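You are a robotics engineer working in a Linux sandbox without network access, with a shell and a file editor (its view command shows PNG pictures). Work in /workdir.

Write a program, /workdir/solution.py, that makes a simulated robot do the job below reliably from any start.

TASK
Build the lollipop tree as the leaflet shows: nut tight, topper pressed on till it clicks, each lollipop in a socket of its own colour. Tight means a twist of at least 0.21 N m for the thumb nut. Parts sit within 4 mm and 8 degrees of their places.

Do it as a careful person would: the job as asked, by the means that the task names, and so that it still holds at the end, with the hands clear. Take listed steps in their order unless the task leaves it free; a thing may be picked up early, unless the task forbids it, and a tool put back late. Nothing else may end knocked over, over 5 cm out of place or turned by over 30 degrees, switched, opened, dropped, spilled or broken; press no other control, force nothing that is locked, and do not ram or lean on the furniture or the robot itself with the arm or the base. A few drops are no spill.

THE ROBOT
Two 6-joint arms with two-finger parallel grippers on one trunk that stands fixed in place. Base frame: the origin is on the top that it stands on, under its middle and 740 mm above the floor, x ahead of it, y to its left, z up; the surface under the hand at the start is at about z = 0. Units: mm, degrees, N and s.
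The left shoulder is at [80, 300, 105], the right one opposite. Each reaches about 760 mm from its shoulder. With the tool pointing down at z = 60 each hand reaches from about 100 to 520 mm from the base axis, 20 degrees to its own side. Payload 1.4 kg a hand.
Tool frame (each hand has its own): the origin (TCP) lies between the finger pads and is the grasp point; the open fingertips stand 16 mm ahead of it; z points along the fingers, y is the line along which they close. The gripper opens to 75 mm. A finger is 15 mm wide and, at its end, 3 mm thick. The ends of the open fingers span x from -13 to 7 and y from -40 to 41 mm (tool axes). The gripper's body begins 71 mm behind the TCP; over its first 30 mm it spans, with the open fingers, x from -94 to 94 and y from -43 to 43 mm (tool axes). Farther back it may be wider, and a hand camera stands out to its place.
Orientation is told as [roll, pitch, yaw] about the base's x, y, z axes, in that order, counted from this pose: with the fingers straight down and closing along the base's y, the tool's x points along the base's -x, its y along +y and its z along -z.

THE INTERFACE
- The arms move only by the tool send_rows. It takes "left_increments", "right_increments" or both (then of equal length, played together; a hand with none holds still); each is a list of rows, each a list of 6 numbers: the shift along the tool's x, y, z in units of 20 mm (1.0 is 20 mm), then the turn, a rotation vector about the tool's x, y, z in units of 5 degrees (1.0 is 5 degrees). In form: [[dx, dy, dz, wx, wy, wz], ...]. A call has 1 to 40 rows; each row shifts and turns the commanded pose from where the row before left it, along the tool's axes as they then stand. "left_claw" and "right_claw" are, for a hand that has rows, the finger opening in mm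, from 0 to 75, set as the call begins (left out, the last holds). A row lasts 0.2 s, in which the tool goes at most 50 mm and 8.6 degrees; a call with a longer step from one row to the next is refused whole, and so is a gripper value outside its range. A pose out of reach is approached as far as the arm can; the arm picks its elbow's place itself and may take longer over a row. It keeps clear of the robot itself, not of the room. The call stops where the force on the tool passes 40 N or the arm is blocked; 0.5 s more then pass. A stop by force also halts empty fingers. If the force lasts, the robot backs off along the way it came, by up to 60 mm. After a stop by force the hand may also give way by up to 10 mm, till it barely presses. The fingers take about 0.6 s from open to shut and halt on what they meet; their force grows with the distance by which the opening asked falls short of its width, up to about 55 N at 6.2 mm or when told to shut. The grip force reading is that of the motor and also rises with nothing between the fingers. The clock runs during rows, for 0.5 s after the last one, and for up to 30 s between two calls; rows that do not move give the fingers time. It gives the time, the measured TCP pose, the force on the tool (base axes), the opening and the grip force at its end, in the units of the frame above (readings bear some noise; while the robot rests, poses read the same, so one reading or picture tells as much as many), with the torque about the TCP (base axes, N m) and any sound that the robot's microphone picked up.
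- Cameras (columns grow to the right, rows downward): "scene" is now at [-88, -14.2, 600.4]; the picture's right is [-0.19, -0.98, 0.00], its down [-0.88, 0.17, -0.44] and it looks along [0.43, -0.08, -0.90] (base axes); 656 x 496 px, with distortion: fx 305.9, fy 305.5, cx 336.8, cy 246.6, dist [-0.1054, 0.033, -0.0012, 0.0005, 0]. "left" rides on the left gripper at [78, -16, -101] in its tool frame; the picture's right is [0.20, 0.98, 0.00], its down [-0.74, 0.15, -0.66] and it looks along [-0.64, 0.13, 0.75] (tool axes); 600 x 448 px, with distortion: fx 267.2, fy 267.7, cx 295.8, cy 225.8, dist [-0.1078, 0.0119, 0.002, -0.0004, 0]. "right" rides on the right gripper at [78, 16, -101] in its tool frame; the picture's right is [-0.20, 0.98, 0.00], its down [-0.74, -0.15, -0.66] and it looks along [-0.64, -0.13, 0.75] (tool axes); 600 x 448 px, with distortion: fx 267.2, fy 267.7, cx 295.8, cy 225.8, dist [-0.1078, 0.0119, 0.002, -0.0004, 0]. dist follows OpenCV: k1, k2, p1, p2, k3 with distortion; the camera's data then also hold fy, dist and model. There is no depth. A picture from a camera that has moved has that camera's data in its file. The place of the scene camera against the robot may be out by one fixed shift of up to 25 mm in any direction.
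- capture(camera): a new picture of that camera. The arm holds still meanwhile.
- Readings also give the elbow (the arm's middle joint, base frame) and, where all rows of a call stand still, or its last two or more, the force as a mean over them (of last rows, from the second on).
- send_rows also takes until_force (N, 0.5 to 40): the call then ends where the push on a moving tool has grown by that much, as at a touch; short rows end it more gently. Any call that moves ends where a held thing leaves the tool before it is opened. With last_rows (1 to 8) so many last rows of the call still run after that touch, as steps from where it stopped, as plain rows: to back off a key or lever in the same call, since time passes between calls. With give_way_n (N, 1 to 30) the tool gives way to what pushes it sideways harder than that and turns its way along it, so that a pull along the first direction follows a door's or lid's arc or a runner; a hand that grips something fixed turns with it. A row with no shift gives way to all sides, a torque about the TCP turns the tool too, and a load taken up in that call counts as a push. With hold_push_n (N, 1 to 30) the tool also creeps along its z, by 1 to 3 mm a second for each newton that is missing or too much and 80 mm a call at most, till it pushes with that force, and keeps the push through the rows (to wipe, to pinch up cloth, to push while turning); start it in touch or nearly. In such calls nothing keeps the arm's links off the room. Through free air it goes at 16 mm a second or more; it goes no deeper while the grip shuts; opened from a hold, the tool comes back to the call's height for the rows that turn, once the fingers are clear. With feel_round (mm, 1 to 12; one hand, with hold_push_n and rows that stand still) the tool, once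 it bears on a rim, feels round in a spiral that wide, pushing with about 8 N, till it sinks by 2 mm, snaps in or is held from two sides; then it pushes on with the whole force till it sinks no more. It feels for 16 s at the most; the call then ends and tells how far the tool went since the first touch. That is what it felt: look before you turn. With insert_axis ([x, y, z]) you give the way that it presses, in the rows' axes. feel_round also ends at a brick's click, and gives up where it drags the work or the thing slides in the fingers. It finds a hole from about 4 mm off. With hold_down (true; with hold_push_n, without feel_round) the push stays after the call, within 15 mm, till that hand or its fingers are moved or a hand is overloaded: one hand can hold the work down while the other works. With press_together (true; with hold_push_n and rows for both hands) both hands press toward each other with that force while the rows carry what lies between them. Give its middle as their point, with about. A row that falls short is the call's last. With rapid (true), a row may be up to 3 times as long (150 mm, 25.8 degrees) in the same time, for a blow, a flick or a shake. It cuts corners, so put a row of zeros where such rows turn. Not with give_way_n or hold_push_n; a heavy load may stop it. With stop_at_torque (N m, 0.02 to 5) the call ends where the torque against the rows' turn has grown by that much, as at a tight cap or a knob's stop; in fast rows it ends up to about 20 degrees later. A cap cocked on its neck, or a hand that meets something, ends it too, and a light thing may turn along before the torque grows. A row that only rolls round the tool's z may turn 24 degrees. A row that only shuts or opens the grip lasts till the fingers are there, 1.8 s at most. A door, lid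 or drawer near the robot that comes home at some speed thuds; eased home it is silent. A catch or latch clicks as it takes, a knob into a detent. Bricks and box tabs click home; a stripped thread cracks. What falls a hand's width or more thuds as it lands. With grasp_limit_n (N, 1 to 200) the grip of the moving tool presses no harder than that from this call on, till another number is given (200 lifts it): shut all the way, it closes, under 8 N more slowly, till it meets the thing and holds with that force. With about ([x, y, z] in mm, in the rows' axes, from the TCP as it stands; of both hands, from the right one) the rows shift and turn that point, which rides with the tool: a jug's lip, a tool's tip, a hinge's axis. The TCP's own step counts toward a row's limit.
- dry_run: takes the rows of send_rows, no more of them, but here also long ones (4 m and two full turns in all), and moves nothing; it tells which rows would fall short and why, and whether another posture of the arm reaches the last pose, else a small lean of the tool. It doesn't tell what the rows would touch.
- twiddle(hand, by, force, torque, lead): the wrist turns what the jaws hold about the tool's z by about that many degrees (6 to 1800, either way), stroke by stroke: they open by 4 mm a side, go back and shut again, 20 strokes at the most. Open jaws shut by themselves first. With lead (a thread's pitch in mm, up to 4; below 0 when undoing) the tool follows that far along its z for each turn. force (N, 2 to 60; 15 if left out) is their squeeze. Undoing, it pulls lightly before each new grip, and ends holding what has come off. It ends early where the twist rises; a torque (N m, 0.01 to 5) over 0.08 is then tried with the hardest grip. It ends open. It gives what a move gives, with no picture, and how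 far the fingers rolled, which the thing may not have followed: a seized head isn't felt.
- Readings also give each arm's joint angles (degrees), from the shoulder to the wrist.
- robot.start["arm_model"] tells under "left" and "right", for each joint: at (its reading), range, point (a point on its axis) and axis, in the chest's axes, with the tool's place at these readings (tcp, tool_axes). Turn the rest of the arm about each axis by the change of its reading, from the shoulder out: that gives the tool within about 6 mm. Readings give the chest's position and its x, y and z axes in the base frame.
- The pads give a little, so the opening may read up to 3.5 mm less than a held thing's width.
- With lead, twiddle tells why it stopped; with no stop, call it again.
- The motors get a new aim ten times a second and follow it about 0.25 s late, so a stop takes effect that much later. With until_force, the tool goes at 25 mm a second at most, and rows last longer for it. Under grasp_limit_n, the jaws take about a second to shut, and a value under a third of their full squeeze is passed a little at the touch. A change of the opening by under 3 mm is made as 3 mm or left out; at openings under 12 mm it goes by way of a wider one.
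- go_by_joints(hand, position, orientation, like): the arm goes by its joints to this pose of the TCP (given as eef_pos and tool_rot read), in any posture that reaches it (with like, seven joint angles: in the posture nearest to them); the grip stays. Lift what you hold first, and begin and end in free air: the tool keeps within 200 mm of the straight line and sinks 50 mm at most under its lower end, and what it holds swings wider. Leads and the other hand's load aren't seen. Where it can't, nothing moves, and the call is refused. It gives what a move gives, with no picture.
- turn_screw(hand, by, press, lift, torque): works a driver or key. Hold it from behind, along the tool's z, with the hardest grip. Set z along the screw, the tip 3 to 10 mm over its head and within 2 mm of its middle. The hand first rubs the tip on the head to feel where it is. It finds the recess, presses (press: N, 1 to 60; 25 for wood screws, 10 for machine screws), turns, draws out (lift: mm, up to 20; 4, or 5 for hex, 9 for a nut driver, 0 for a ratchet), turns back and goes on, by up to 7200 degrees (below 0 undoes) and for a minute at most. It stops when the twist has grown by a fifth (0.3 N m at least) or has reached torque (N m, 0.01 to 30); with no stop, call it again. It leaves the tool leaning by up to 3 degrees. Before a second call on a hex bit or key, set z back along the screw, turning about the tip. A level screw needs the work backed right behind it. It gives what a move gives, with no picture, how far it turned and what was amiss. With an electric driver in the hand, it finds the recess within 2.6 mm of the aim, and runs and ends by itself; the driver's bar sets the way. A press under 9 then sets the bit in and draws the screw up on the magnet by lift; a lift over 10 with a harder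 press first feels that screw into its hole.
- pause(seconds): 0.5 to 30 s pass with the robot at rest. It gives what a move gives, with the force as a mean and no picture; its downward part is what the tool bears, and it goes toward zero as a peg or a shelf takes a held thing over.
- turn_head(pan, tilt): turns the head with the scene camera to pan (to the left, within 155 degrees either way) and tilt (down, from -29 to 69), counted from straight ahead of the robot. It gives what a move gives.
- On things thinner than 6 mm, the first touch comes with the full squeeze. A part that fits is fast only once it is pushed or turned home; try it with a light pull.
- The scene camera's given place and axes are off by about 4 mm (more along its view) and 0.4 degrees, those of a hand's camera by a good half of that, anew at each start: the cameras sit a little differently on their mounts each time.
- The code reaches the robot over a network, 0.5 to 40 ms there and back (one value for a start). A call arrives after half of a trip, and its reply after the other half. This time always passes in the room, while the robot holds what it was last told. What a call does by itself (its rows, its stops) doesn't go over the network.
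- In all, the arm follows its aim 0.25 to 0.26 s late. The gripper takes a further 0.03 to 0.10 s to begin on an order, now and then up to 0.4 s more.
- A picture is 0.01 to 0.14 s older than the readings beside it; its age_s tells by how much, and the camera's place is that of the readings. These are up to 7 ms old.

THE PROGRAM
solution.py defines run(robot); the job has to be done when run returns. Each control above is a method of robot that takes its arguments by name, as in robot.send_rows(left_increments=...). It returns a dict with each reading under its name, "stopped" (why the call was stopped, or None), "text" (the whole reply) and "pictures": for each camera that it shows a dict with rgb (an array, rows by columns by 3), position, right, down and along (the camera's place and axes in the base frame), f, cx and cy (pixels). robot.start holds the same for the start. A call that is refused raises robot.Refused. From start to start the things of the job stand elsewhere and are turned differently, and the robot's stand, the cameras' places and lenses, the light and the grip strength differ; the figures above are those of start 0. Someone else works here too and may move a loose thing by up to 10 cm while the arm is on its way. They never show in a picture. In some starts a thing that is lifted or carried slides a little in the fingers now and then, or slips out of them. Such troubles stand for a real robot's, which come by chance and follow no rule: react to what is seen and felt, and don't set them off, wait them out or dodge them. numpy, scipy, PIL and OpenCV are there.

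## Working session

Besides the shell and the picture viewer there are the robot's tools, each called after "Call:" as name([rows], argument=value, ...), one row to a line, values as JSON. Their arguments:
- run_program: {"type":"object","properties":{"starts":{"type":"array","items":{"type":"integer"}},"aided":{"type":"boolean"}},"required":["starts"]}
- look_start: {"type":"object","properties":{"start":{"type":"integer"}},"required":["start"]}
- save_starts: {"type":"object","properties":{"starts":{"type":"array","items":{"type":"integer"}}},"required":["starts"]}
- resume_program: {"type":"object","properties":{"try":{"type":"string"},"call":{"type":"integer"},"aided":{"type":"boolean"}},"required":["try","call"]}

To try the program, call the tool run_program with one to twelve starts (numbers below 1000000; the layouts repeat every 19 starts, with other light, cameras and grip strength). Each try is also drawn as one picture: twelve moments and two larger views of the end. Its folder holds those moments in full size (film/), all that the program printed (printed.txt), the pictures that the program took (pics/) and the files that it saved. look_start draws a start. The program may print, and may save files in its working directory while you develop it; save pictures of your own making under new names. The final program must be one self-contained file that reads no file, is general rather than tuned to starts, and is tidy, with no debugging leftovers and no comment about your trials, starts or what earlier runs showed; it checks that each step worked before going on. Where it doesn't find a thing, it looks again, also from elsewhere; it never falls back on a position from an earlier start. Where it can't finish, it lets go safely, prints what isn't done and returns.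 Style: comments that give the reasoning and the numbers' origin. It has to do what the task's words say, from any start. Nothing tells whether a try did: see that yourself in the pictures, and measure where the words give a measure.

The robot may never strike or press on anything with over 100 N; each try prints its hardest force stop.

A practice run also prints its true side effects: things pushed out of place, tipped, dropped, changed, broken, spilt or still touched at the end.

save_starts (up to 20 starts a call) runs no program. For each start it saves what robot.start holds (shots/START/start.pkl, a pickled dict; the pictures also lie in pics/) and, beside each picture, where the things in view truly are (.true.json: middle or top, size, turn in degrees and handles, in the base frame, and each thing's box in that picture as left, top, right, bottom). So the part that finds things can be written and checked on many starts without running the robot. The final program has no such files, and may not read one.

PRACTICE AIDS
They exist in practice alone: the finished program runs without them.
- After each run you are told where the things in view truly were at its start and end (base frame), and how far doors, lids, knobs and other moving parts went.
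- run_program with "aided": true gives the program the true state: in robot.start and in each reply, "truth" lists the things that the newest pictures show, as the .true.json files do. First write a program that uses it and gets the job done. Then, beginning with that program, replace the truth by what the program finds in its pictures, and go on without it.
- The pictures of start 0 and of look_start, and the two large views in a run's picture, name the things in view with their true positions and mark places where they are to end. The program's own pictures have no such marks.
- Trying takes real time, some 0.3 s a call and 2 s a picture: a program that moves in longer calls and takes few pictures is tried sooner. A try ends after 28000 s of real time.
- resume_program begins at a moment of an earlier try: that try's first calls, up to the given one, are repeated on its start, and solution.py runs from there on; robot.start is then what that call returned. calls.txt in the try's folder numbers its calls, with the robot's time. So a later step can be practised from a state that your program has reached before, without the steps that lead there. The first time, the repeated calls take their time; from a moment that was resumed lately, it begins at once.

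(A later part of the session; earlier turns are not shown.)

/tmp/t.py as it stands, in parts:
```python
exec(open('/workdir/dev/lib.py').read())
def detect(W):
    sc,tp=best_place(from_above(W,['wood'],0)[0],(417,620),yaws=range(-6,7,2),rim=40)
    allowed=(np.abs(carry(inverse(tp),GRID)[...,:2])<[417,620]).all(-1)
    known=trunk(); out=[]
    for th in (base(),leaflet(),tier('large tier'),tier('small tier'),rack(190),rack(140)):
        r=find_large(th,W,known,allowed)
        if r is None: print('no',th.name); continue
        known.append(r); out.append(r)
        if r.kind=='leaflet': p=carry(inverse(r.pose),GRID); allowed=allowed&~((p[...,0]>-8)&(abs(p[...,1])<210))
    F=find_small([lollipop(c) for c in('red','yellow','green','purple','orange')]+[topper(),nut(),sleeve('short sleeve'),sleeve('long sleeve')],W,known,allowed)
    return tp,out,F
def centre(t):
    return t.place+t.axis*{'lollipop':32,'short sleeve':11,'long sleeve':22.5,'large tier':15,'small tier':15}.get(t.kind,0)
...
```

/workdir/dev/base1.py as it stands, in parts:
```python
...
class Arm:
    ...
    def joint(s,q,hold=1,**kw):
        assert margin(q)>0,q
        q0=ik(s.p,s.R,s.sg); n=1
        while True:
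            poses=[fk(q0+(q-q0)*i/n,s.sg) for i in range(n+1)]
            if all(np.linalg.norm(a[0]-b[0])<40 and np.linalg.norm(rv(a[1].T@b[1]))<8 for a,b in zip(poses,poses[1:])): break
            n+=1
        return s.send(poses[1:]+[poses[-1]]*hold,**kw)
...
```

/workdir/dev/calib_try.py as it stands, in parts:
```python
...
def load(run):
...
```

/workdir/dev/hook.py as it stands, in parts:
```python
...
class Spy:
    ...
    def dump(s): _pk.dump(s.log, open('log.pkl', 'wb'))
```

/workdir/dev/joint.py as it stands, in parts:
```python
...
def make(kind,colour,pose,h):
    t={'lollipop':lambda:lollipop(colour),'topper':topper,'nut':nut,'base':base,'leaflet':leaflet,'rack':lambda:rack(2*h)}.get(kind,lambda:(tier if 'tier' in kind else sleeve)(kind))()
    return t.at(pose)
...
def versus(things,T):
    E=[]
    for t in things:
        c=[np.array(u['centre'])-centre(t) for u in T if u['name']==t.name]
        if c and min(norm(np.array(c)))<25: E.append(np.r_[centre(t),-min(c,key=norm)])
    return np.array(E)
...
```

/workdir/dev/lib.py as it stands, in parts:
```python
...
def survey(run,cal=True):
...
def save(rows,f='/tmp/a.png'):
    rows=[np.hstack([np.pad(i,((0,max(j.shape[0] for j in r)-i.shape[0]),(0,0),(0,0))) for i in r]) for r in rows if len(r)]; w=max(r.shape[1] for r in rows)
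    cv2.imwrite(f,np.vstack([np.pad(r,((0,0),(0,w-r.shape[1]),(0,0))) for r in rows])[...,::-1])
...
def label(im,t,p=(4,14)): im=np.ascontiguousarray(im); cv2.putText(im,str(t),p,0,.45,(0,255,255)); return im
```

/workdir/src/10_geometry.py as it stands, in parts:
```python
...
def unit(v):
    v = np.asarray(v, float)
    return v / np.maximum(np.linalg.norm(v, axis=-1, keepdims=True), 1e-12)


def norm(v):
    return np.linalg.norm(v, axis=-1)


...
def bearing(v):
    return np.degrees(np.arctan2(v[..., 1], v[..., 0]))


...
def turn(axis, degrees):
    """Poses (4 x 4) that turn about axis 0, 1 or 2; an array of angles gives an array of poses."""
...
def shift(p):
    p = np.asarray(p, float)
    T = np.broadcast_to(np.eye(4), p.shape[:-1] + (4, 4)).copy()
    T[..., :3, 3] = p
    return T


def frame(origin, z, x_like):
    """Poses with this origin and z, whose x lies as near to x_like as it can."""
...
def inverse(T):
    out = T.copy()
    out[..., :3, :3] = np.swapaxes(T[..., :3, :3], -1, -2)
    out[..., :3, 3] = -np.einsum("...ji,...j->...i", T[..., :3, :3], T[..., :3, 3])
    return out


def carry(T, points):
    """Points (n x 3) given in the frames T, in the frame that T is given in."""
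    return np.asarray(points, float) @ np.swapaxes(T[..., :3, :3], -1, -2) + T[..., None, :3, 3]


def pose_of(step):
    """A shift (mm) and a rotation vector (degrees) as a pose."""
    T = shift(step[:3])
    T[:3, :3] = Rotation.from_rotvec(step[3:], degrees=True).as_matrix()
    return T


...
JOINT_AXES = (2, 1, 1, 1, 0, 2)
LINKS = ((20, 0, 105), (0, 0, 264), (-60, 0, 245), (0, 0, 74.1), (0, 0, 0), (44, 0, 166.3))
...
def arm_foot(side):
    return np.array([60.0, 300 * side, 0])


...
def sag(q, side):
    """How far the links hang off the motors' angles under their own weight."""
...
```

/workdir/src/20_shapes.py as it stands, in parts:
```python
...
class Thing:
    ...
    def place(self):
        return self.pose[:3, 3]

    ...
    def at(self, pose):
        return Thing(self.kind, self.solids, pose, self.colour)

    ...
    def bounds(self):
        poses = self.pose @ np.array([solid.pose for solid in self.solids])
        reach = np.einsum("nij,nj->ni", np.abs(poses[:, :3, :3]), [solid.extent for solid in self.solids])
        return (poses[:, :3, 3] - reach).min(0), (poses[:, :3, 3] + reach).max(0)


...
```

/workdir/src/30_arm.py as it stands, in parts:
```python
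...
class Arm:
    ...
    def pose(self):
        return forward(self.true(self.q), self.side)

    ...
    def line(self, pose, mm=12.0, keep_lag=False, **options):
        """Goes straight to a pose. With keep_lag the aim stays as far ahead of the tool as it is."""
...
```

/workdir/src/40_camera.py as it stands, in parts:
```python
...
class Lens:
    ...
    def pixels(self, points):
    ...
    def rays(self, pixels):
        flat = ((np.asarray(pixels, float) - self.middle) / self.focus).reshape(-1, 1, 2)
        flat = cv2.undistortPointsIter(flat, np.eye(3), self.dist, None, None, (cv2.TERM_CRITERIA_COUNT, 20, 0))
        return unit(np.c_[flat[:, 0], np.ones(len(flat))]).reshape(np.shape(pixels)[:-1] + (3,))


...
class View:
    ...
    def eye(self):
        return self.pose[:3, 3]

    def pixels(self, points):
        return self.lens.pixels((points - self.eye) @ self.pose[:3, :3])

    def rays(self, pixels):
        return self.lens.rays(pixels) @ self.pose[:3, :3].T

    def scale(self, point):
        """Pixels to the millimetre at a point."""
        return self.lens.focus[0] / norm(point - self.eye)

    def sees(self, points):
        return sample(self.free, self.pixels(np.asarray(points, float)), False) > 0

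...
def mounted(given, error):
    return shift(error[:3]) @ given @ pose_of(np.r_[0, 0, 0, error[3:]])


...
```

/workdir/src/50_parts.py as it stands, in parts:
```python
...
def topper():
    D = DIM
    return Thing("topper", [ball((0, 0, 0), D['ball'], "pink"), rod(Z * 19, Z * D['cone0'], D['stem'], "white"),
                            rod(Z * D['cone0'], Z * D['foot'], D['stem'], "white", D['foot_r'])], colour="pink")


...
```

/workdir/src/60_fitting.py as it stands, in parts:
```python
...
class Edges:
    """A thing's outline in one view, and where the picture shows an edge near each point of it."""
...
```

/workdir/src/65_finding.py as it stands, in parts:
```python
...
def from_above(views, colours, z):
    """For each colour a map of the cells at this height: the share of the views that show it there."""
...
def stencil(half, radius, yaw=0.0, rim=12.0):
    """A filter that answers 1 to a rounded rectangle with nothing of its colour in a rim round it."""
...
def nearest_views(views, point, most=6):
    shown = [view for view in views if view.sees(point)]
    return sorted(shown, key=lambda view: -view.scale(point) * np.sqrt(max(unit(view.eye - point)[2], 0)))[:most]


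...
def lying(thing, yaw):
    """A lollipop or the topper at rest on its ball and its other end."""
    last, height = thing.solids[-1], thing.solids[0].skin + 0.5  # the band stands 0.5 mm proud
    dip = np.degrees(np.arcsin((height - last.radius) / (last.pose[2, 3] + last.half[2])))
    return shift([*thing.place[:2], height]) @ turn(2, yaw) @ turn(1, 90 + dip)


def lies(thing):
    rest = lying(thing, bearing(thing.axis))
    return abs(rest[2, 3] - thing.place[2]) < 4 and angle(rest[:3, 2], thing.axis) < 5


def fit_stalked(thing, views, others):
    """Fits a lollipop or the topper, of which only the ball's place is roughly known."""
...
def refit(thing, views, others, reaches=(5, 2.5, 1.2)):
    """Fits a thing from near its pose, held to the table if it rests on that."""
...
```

```bash
cd /workdir; cat > dev/joint2.py <<'E'
exec(open('/workdir/dev/joint.py').read().split("if __name__")[0])
NA=26
def fk2(q,side,e):
    T=shift(arm_foot(side)+e[12:15])@pose_of(np.r_[0,0,0,e[15:17],0]); L=np.array(LINKS,float)
    L[1,2]+=e[17]; L[2,2]+=e[18]; L[3,2]+=e[19]
    q=q+e[:6]+sag(q,side)*e[20:26]
    for k,(ax,l) in enumerate(zip(JOINT_AXES,L)): T=T@turn(ax,q[...,k])@shift(l)
    return T
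def refine2(arms,head,views,things,SP,x,T=None,reaches=(6,4,2.5,1.5)):
    given=np.array([v.given for v in views]); q=np.array([v.q if v.on_hand else np.zeros(6) for v in views]); n=len(SP)
    def cams(x):
        e=x*SP; P=mounted(given,e[2*NA:])
        for a,o in zip(arms,e[:2*NA].reshape(2,NA)):
            m=[v.owner is a for v in views]; P[m]=fk2(q[m],a.side,o)@mounted(given[m],o[6:12])
        return P
    x=x/SP
    for reach in reaches:
        for v,P in zip(views,cams(x)): v.pose=P
        E=[(k,i,Edges(t,v,reach,())) for k,t in enumerate(things) for i,v in enumerate(views) if v.sees(t.place) and v.scale(t.place)>.38]
        E=[(k,i,e) for k,i,e in E if e.strength.sum()>5]
        K=np.concatenate([np.full(len(e.points),k) for k,i,e in E]); I=np.concatenate([np.full(len(e.points),i) for k,i,e in E])
        W=np.concatenate([e.strength*min(1,4/np.sqrt(e.strength.sum()+1)) for k,i,e in E]); sc=np.concatenate([np.full(len(e.points),e.view.scale(things[k].place)) for k,i,e in E])
        P,N,U=(np.concatenate([getattr(e,a) for k,i,e in E]) for a in('points','normal','pixels'))
        g=W>.1; K,I,W,P,N,U,sc=(a[g] for a in(K,I,W,P,N,U,sc))
        spread=np.array([(30,30,.1,.1,.1,30) if t.kind not in('lollipop','topper') or lies(t) else (30,30,30,30,30,30) for t in things])
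        for t in things:
            if t.kind in('lollipop','topper'):
                if lies(t): t.pose=t.pose.copy(); R=lying(t,bearing(t.axis)); t.pose=frame(R[:3,3],R[:3,2],t.pose[:3,0])
            else: t.pose=shift(t.place*[1,1,0])@turn(2,bearing(t.pose[:3,0]))
        T0=np.array([t.pose for t in things]); y=np.zeros((len(things),6))
        hand=np.array([v.on_hand for v in views])[I]; lenses=[(np.array([v.owner is o for v in views])[I],[v for v in views if v.owner is o][0].lens) for o in(*arms,head)]
        def posed(y): return np.array([shift(T[:3,3])@pose_of(s)@shift(-T[:3,3])@T for T,s in zip(T0,y*spread)])
        def res(x,y):
            M=(inverse(cams(x))[:,None]@posed(y))[I,K]; p=np.einsum('nij,nj->ni',M[:,:3,:3],P)+M[:,:3,3]; u=np.zeros_like(U)
            for m,l in lenses: u[m]=l.pixels(p[m])
            return np.sum((u-U)*N,1)
        for nar in(.6,.3):
            r=res(x,y); tol=np.maximum(.5,reach*sc*nar); w=W/tol/np.sqrt(1+(r/tol)**2)
            J=np.zeros((len(r),n+y.size))
            for j in range(n): J[:,j]=(res(x+np.eye(n)[j]*1e-3,y)-r)/1e-3
            for j in range(6): J[np.arange(len(r)),n+K*6+j]=(res(x,y+np.eye(6)[j]*1e-4)-r)/1e-4
            J*=w[:,None]; H=J.T@J+np.eye(J.shape[1]); d=np.linalg.solve(H,J.T@(w*r)+np.r_[x,y.ravel()]); x=x-d[:n]; y=y-d[n:].reshape(-1,6)
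        for t,T in zip(things,posed(y)): t.pose=T
    for v,P_ in zip(views,cams(x)): v.pose=P_
    r=res(x,y)
    return x*SP,np.median(abs(r[hand])),np.median(abs(r[~hand])),np.sqrt(np.diag(np.linalg.inv(H)))[:n]*SP
def rigid(E):
    A=np.c_[np.r_[np.c_[np.ones(len(E)),np.zeros(len(E)),-E[:,1],E[:,0]],np.c_[np.zeros(len(E)),np.ones(len(E)),E[:,0],E[:,1]]]]; b=np.r_[E[:,3],E[:,4]]; w=np.ones(len(b))
    for _ in range(5): s=np.linalg.lstsq(A*w[:,None],b*w,rcond=None)[0]; w=1/np.sqrt(1+(A@s-b)**2)
    return s*[1,1,57.3,1000],np.median(abs(A@s-b))
if __name__=='__main__':
  for name,ex in(('none',[1e-3]*14),('foot',[8,8,3]+[1e-3]*11),('all',[8,8,3,.5,.5,2,2,1]+[.5]*6)):
   print(name); R=[]
   for k in (1,3,6,8,10,11):
    arms,V,S,T=survey(f'006_start{k}'); th=[make(*t) for t in pickle.load(open(f'/tmp/things4_{k}.pkl','rb'))]; c=pickle.load(open(f'/tmp/cal4_{k}.pkl','rb'))
    SP=np.array(([2.5]*6+[2.5]*3+[.3]*3+ex)*2+[15.]*3+[.4]*3); x=np.r_[c[0][0],c[0][1],np.zeros(14),c[1][0],c[1][1],np.zeros(14),c[2]]
    x,a,b,sd=refine2(arms,S[0].owner,V+S,th,SP,x); s,m=rigid(versus(th,T))
    print(k,a.round(3),b.round(2),s.round(1),m.round(2),x[[0,NA]].round(1),x[-6:].round(1),x[12:NA if name=='all' else 15].round(1),x[NA+12:2*NA if name=='all' else NA+15].round(1))
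E
python dev/joint2.py
```

```text
none
1 0.395 0.28 [-4.8 -3.1  1.  -1.1] 0.47 [1.7 1.5] [ -2.3 -11.2  -5.1   0.2  -1.3  -1.2] [ 0.  0. -0.] [-0. -0.  0.]
3 0.496 0.3 [-6.2  1.  -2.1 -9.1] 0.26 [-1.7 -2.1] [  3.2   6.6 -28.3   0.3   1.3   1.7] [-0.  0. -0.] [ 0. -0. -0.]
6 0.386 0.26 [-14.7  -1.3  -0.2   5.2] 0.8 [-0.7 -0.1] [-14.  -10.  -11.5  -0.3   0.5  -0.1] [-0. -0.  0.] [ 0.  0. -0.]
8 0.352 0.24 [-7.4 -0.8  2.1  3.5] 0.28 [2.2 2.1] [-10.8  -0.2 -17.2  -0.1  -1.2  -1.7] [ 0.  0. -0.] [-0. -0. -0.]
10 0.355 0.21 [-9.2 -0.2 -0.5  0.1] 0.33 [-0.6 -0.7] [-13.3  -4.4 -13.9  -0.2   0.8   0.3] [-0.  0. -0.] [ 0. -0. -0.]
11 0.467 0.22 [-8.7 -0.3  0.7 -0.5] 0.43 [0.7 1.3] [-4.9 -0.3 -3.6 -0.3 -0.  -0.7] [ 0.  0. -0.] [-0. -0.  0.]
foot
1 0.372 0.23 [-4.7 -0.2 -1.   2.5] 0.38 [-0.4 -0.4] [-2.6 -2.7 -3.3  0.2  0.1  0.4] [11.4  2.2 -2. ] [-10.   -0.5   2.7]
3 0.342 0.27 [-7.8 -1.1  0.   3.3] 0.59 [0.2 0.4] [ -0.1  -1.  -21.2   0.4  -0.2   0. ] [-11.5   5.9  -1.3] [11.6 -6.4 -3.5]
6 0.361 0.24 [-12.5  -0.8   0.7   3.3] 0.63 [0.2 0.7] [-11.3 -12.1 -12.9  -0.3  -0.1  -0.8] [-3.1  0.4  1.6] [ 6.5  2.6 -3.1]
8 0.351 0.23 [-6.   0.1  0.5  3.3] 0.76 [0.5 0.7] [-10.    4.9 -16.3  -0.1  -0.2  -0.5] [9.5 0.5 0.8] [-6.7 -1.5 -0.3]
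10 0.359 0.2 [-8.1 -0.1  0.2  5.2] 0.58 [0.1 0.3] [-13.   -6.5 -10.9  -0.2   0.3  -0.3] [-2.4  3.   1. ] [ 6.3 -1.4 -2. ]
11 0.443 0.22 [-8.9 -0.2  0.4  5.1] 0.39 [0.1 1.1] [-5.5  2.1 -1.1 -0.2  0.3 -0.4] [ 3.4  2.5 -2. ] [-1.9 -3.   3.4]
all
1 0.297 0.23 [-4.5 -0.4 -0.9  4.7] 0.29 [-0.2 -0.4] [-2.7 -3.5 -2.3  0.3 -0.   0.3] [10.7  2.6 -2.3  0.2 -0.7  1.3  0.9  0.7  0.  -0.1 -0.1  0.5  0.3  0. ] [-9.4 -0.8 -2.6  0.  -0.7  1.2  0.5 -0.5  0.  -0.3 -0.2 -0.3  0.2 -1. ]
3 0.251 0.23 [-7.  -1.4  0.1  3.7] 0.39 [0.3 0.3] [  0.5  -1.3 -20.9   0.4  -0.2   0. ] [-11.2   5.1  -2.4   0.3  -0.6   1.3   1.6   0.3   0.    0.4  -0.3  -0.3   0.4  -0.3] [11.1 -5.4 -7.1 -0.2 -1.   1.6  2.1  0.1  0.  -0.   0.  -1.3  0.1 -0.5]
6 0.261 0.19 [-11.6  -1.6   0.9   4.8] 0.33 [0.4 0.7] [-11.1 -12.7 -11.9  -0.3  -0.1  -0.8] [-3.1  0.6 -5.1 -0.4 -1.4  0.5  1.4  0.8  0.  -0.4 -0.2 -0.5 -0.1  0.2] [ 6.7  2.4 -3.7 -0.2 -0.4  1.3  0.9  0.8  0.  -0.6 -0.2 -0.7 -0.4  0.1]
8 0.259 0.22 [-5.5  0.3  0.3  3.3] 0.46 [0.3 0.4] [ -9.6   6.  -16.1  -0.1  -0.   -0.3] [11.2  0.  -3.3  0.4 -1.7  0.6  1.6  0.3  0.  -0.4 -0.3 -0.1 -0.2 -0.4] [-8.7 -1.1 -3.9  0.  -0.6  2.   2.3  1.   0.   0.1  0.2 -0.6 -0.1 -0.5]
10 0.246 0.19 [-7.4  0.   0.2  3.3] 0.14 [ 0.2 -0. ] [-12.4  -6.  -11.4  -0.2   0.3  -0.2] [-1.3  2.5 -2.   0.1 -1.1  1.   0.  -0.2  0.  -0.2 -0.3 -0.9  0.3 -0.2] [ 4.9 -0.9 -2.9 -0.4 -0.8  1.2  1.3  0.5  0.  -0.2  0.1 -0.3 -0.8 -0.6]
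11 0.339 0.23 [-8.2  0.3  0.2  5.8] 0.31 [0.3 0.9] [-5.2  1.5 -1.1 -0.2  0.3 -0.4] [ 3.3  2.1 -1.8  0.2 -0.7  0.8  1.9  0.7  0.  -0.5  0.2  0.5  0.5 -0.1] [-2.  -2.5 -6.3 -0.  -1.2  1.4  2.7 -0.5  0.  -0.3 -0.  -0.5  0.2 -0.2]
```

```bash
cd /workdir; cat > dev/dims.py <<'E'
exec(open('/workdir/dev/joint2.py').read().split("if __name__")[0])
src=open('/tmp/t.py').read(); exec(src[src.index('def detect'):src.index('def centre')])
from scipy.optimize import least_squares as lsq
EX=[8,8,3,.5,1,2,2,1]+[.5]*6
SPX=np.array(([2.5]*6+[2.5]*3+[.3]*3+EX)*2+[15.]*3+[.4]*3)
def state(k):
    arms,V,S,T=survey(f'006_start{k}'); th=[make(*t) for t in pickle.load(open(f'/tmp/things4_{k}.pkl','rb'))]; c=pickle.load(open(f'/tmp/cal4_{k}.pkl','rb'))
    x=np.r_[c[0][0],c[0][1],np.zeros(14),c[1][0],c[1][1],np.zeros(14),c[2]]
    x,a,b,sd=refine2(arms,S[0].owner,V+S,th,SPX,x)
    tp,out,F=detect(V+S); print(k,a.round(3),len(out),len(F),' '.join(f"{t.name[:4]}:{b:.2f}" for b,t in F[-7:]),[round(b,2) for b,t in F if t.kind=='topper'])
    return arms,V,S,T,out+[t for b,t in F],x
def support(s,n): return n@s.pose[:3,3]+s.skin if s.corners is None else (n@s.corners.T).max(1)
def planes(t,views,reach,others):
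    R=[]
    for v in views:
        if not v.sees(t.place+5*Z) or v.scale(t.place)<(.75 if t.kind not in('leaflet','rack') else .5): continue
        e=Edges(t,v,reach,others); g=e.strength>.4
        if g.sum()<5: continue
        u,N=e.pixels[g],e.normal[g]; r=v.rays(u); n=unit(np.cross(r,v.rays(u+N[:,::-1]*[1,-1]))); n*=np.sign(np.sum(n*(v.rays(u+N)-r),1))[:,None]
        R.append(np.c_[n@t.pose[:3,:3],n@(v.eye-t.place),e.solid[g],np.full(g.sum(),v.scale(t.place))])
    return np.concatenate(R) if R else np.zeros((0,6))
if __name__=='__main__':
    ST=[state(k) for k in (0,2,6,8,9,10)]
    groups={'lollipop':'head twist0 twist1 twistr0 twistr1 stick length','topper':'ball stem cone0 foot foot_r','nut':'nut_r nut_h','sleeve':'sleeve_r sleeve_s sleeve_l','tier':'large_r small_r disc_h large_ring small_ring lean socket_l socket_r','base':'base_r base_h','rack':'rack_w rack_s rack_l rack_h','leaflet':'leaf_w leaf_h leaf_lean'}
    for g,names in groups.items():
        names=names.split()
        for reach in ((12,5,2) if g in('leaflet','rack') else (4,2,1.5)):
            D=[]
            for arms,V,S,T,th,x in ST:
                for i,t in enumerate(th):
                    if g in t.kind and (g!='lollipop' or lies(t)):
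                        t2=make(t.kind,t.colour,t.pose,t.solids[0].half[0]); 
                        if g=='topper' and t.place[2]<26: t2.pose=lying(t2,bearing(t.axis))
                        t2.pose=refit(t2,nearest_views(V,t.place+5*Z,10),(),(reach,reach/2)).pose; th[i]=t2; D.append((t2,planes(t2,V,reach,[o for o in th if o is not t2])))
            def res(p):
                DIM.update(zip(names,p)); r=[]
                for t,R in D:
                    m=make(t.kind,t.colour,t.pose,t.solids[0].half[0]); e=np.zeros(len(R))
                    for s in np.unique(R[:,4]).astype(int): e[R[:,4]==s]=support(m.solids[s],R[R[:,4]==s,:3])
                    e=e-R[:,3]
                    if len(R)>3:
                        nw=R[:,:3]@t.pose[:3,:3].T; w=1/(1+(E0[id(t)]/.7)**2) if id(t) in E0 else np.ones(len(e)); E0.setdefault(id(t),e.copy()); e=e-nw[:,:2]@np.linalg.lstsq(nw[:,:2]*w[:,None],e*w,rcond=None)[0]
                    r.append(e)
                return np.concatenate(r)
            E0={}; p0=np.array([DIM[n] for n in names],float); res(p0)
            o=lsq(res,p0,loss='cauchy',f_scale=.4,diff_step=1e-3,max_nfev=15); r=res(o.x)
        print(g,len(D),len(r),np.median(abs(r)).round(2),dict(zip(names,o.x.round(1).tolist())))
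    pickle.dump(DIM,open('/tmp/dim.pkl','wb'))
E
time python dev/dims.py
```

```text
Traceback (most recent call last):
  File "/workdir/dev/dims.py", line 1, in <module>
    exec(open('/workdir/dev/joint2.py').read().split("if __name__")[0])
    ~~~~^^^^^^^^^^^^^^^^^^^^^^^^^^^^^^^^^^^^^^^^^^^^^^^^^^^^^^^^^^^^^^^
  File "<string>", line 1
    exec(open('/workdir/dev/joint.py').read().split("
                                                    ^
SyntaxError: unterminated string literal (detected at line 1)

real	0m0.029s
user	0m0.028s
sys	0m0.000s
```

```bash
cd /workdir; sed -i 's/split("if __name__")/split("\\nif __"+"name__")/' dev/joint2.py dev/dims.py; time python dev/dims.py
```

```text
0 0.265 6 18 oran:0.88 gree:0.83 yell:0.83 yell:0.70 yell:0.57 oran:0.52 purp:0.51 []
2 0.23 6 18 oran:0.89 shor:0.88 purp:0.85 gree:0.83 long:0.81 yell:0.64 red :0.57 []
6 0.262 6 18 oran:0.82 red :0.75 yell:0.68 yell:0.63 gree:0.63 gree:0.52 yell:0.45 []
8 0.259 6 17 yell:0.89 long:0.88 oran:0.86 yell:0.75 gree:0.63 purp:0.63 oran:0.61 []
9 0.299 6 16 gree:0.88 red :0.87 oran:0.84 yell:0.63 red :0.60 red :0.59 gree:0.53 []
10 0.249 6 17 red :0.86 gree:0.85 gree:0.84 red :0.73 oran:0.58 oran:0.57 yell:0.49 []
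lollipop 81 7439 0.16 {'head': 12.7, 'twist0': -8.8, 'twist1': 22.5, 'twistr0': 0.0, 'twistr1': 5.2, 'stick': 1.9, 'length': 77.5}Traceback (most recent call last):
  File "/workdir/dev/dims.py", line 45, in <module>
    E0={}; p0=np.array([DIM[n] for n in names],float); res(p0)
                                                       ~~~^^^^
  File "/workdir/dev/dims.py", line 44, in res
    return np.concatenate(r)
           ~~~~~~~~~~~~~~^^^
ValueError: need at least one array to concatenate

real	1m29.949s
user	1m37.554s
sys	0m0.531s
```

```bash
cd /workdir; cat >> dev/lib.py <<'E'
def show(t,v,size=300,half=None,reach=1.5,others=(),text='',at=None):
    a,b=t.bounds(); c=(a+b)/2 if at is None else at; half=half or norm(b-a)/2; u=v.pixels(c); s=size/2/(half*v.scale(c)*1.1)
    im=cv2.warpAffine(v.rgb,np.array([[s,0,size/2-s*u[0]],[0,s,size/2-s*u[1]]]),(size,size),flags=cv2.INTER_CUBIC)
    if reach:
        e=Edges(t,v,reach,others)
        for p,q,w in zip(v.pixels(carry(t.pose,e.points)),e.pixels,e.strength):
            cv2.circle(im,tuple(((p-u)*s+size/2).round().astype(int).tolist()),1,(0,255,255) if w>.3 else (0,0,255),-1)
            if w>.3: cv2.circle(im,tuple(((q-u)*s+size/2).round().astype(int).tolist()),0,(255,255,255),-1); cv2.line(im,tuple(((p-u)*s+size/2).round().astype(int).tolist()),tuple(((q-u)*s+size/2).round().astype(int).tolist()),(0,255,0))
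    return label(im,text)
E
cat > /tmp/u.py <<'E'
exec(open('/workdir/dev/dims.py').read().split("\nif __"+"name__")[0])
arms,V,S,T,th,x=state(0)
m=from_above(V+S,['pink'],13)[0]; sc=cv2.filter2D(m,-1,stencil((0,0),18,rim=8)); p=GRID[np.unravel_index(sc.argmax(),sc.shape)]+13*Z; print(sc.max(),p)
near=nearest_views(V+S,p); t=topper().at(shift(p)); f=fit_stalked(t,near,[]); print(f.share,f.count,f.pose)
L=[show(t.at(f.pose),v) for v in near[:6]] if len(f.share)>1 else []
rows=[L]
for t in [th[-1],th[-2],th[-3]]: rows.append([show(t,v,text=t.name) for v in nearest_views(V+S,t.place)])
save(rows)
E
python /tmp/u.py
```

```text
0 0.265 6 18 oran:0.88 gree:0.83 yell:0.83 yell:0.70 yell:0.57 oran:0.52 purp:0.51 []
0.5947855 [ 552. -364.   13.]
[0.7  0.97 0.17] [151  59  54] [[   0.12    0.39   -0.92  551.29]
 [   0.05   -0.92   -0.38 -363.85]
 [  -0.99   -0.     -0.12   20.16]
 [   0.      0.      0.      1.  ]]
```

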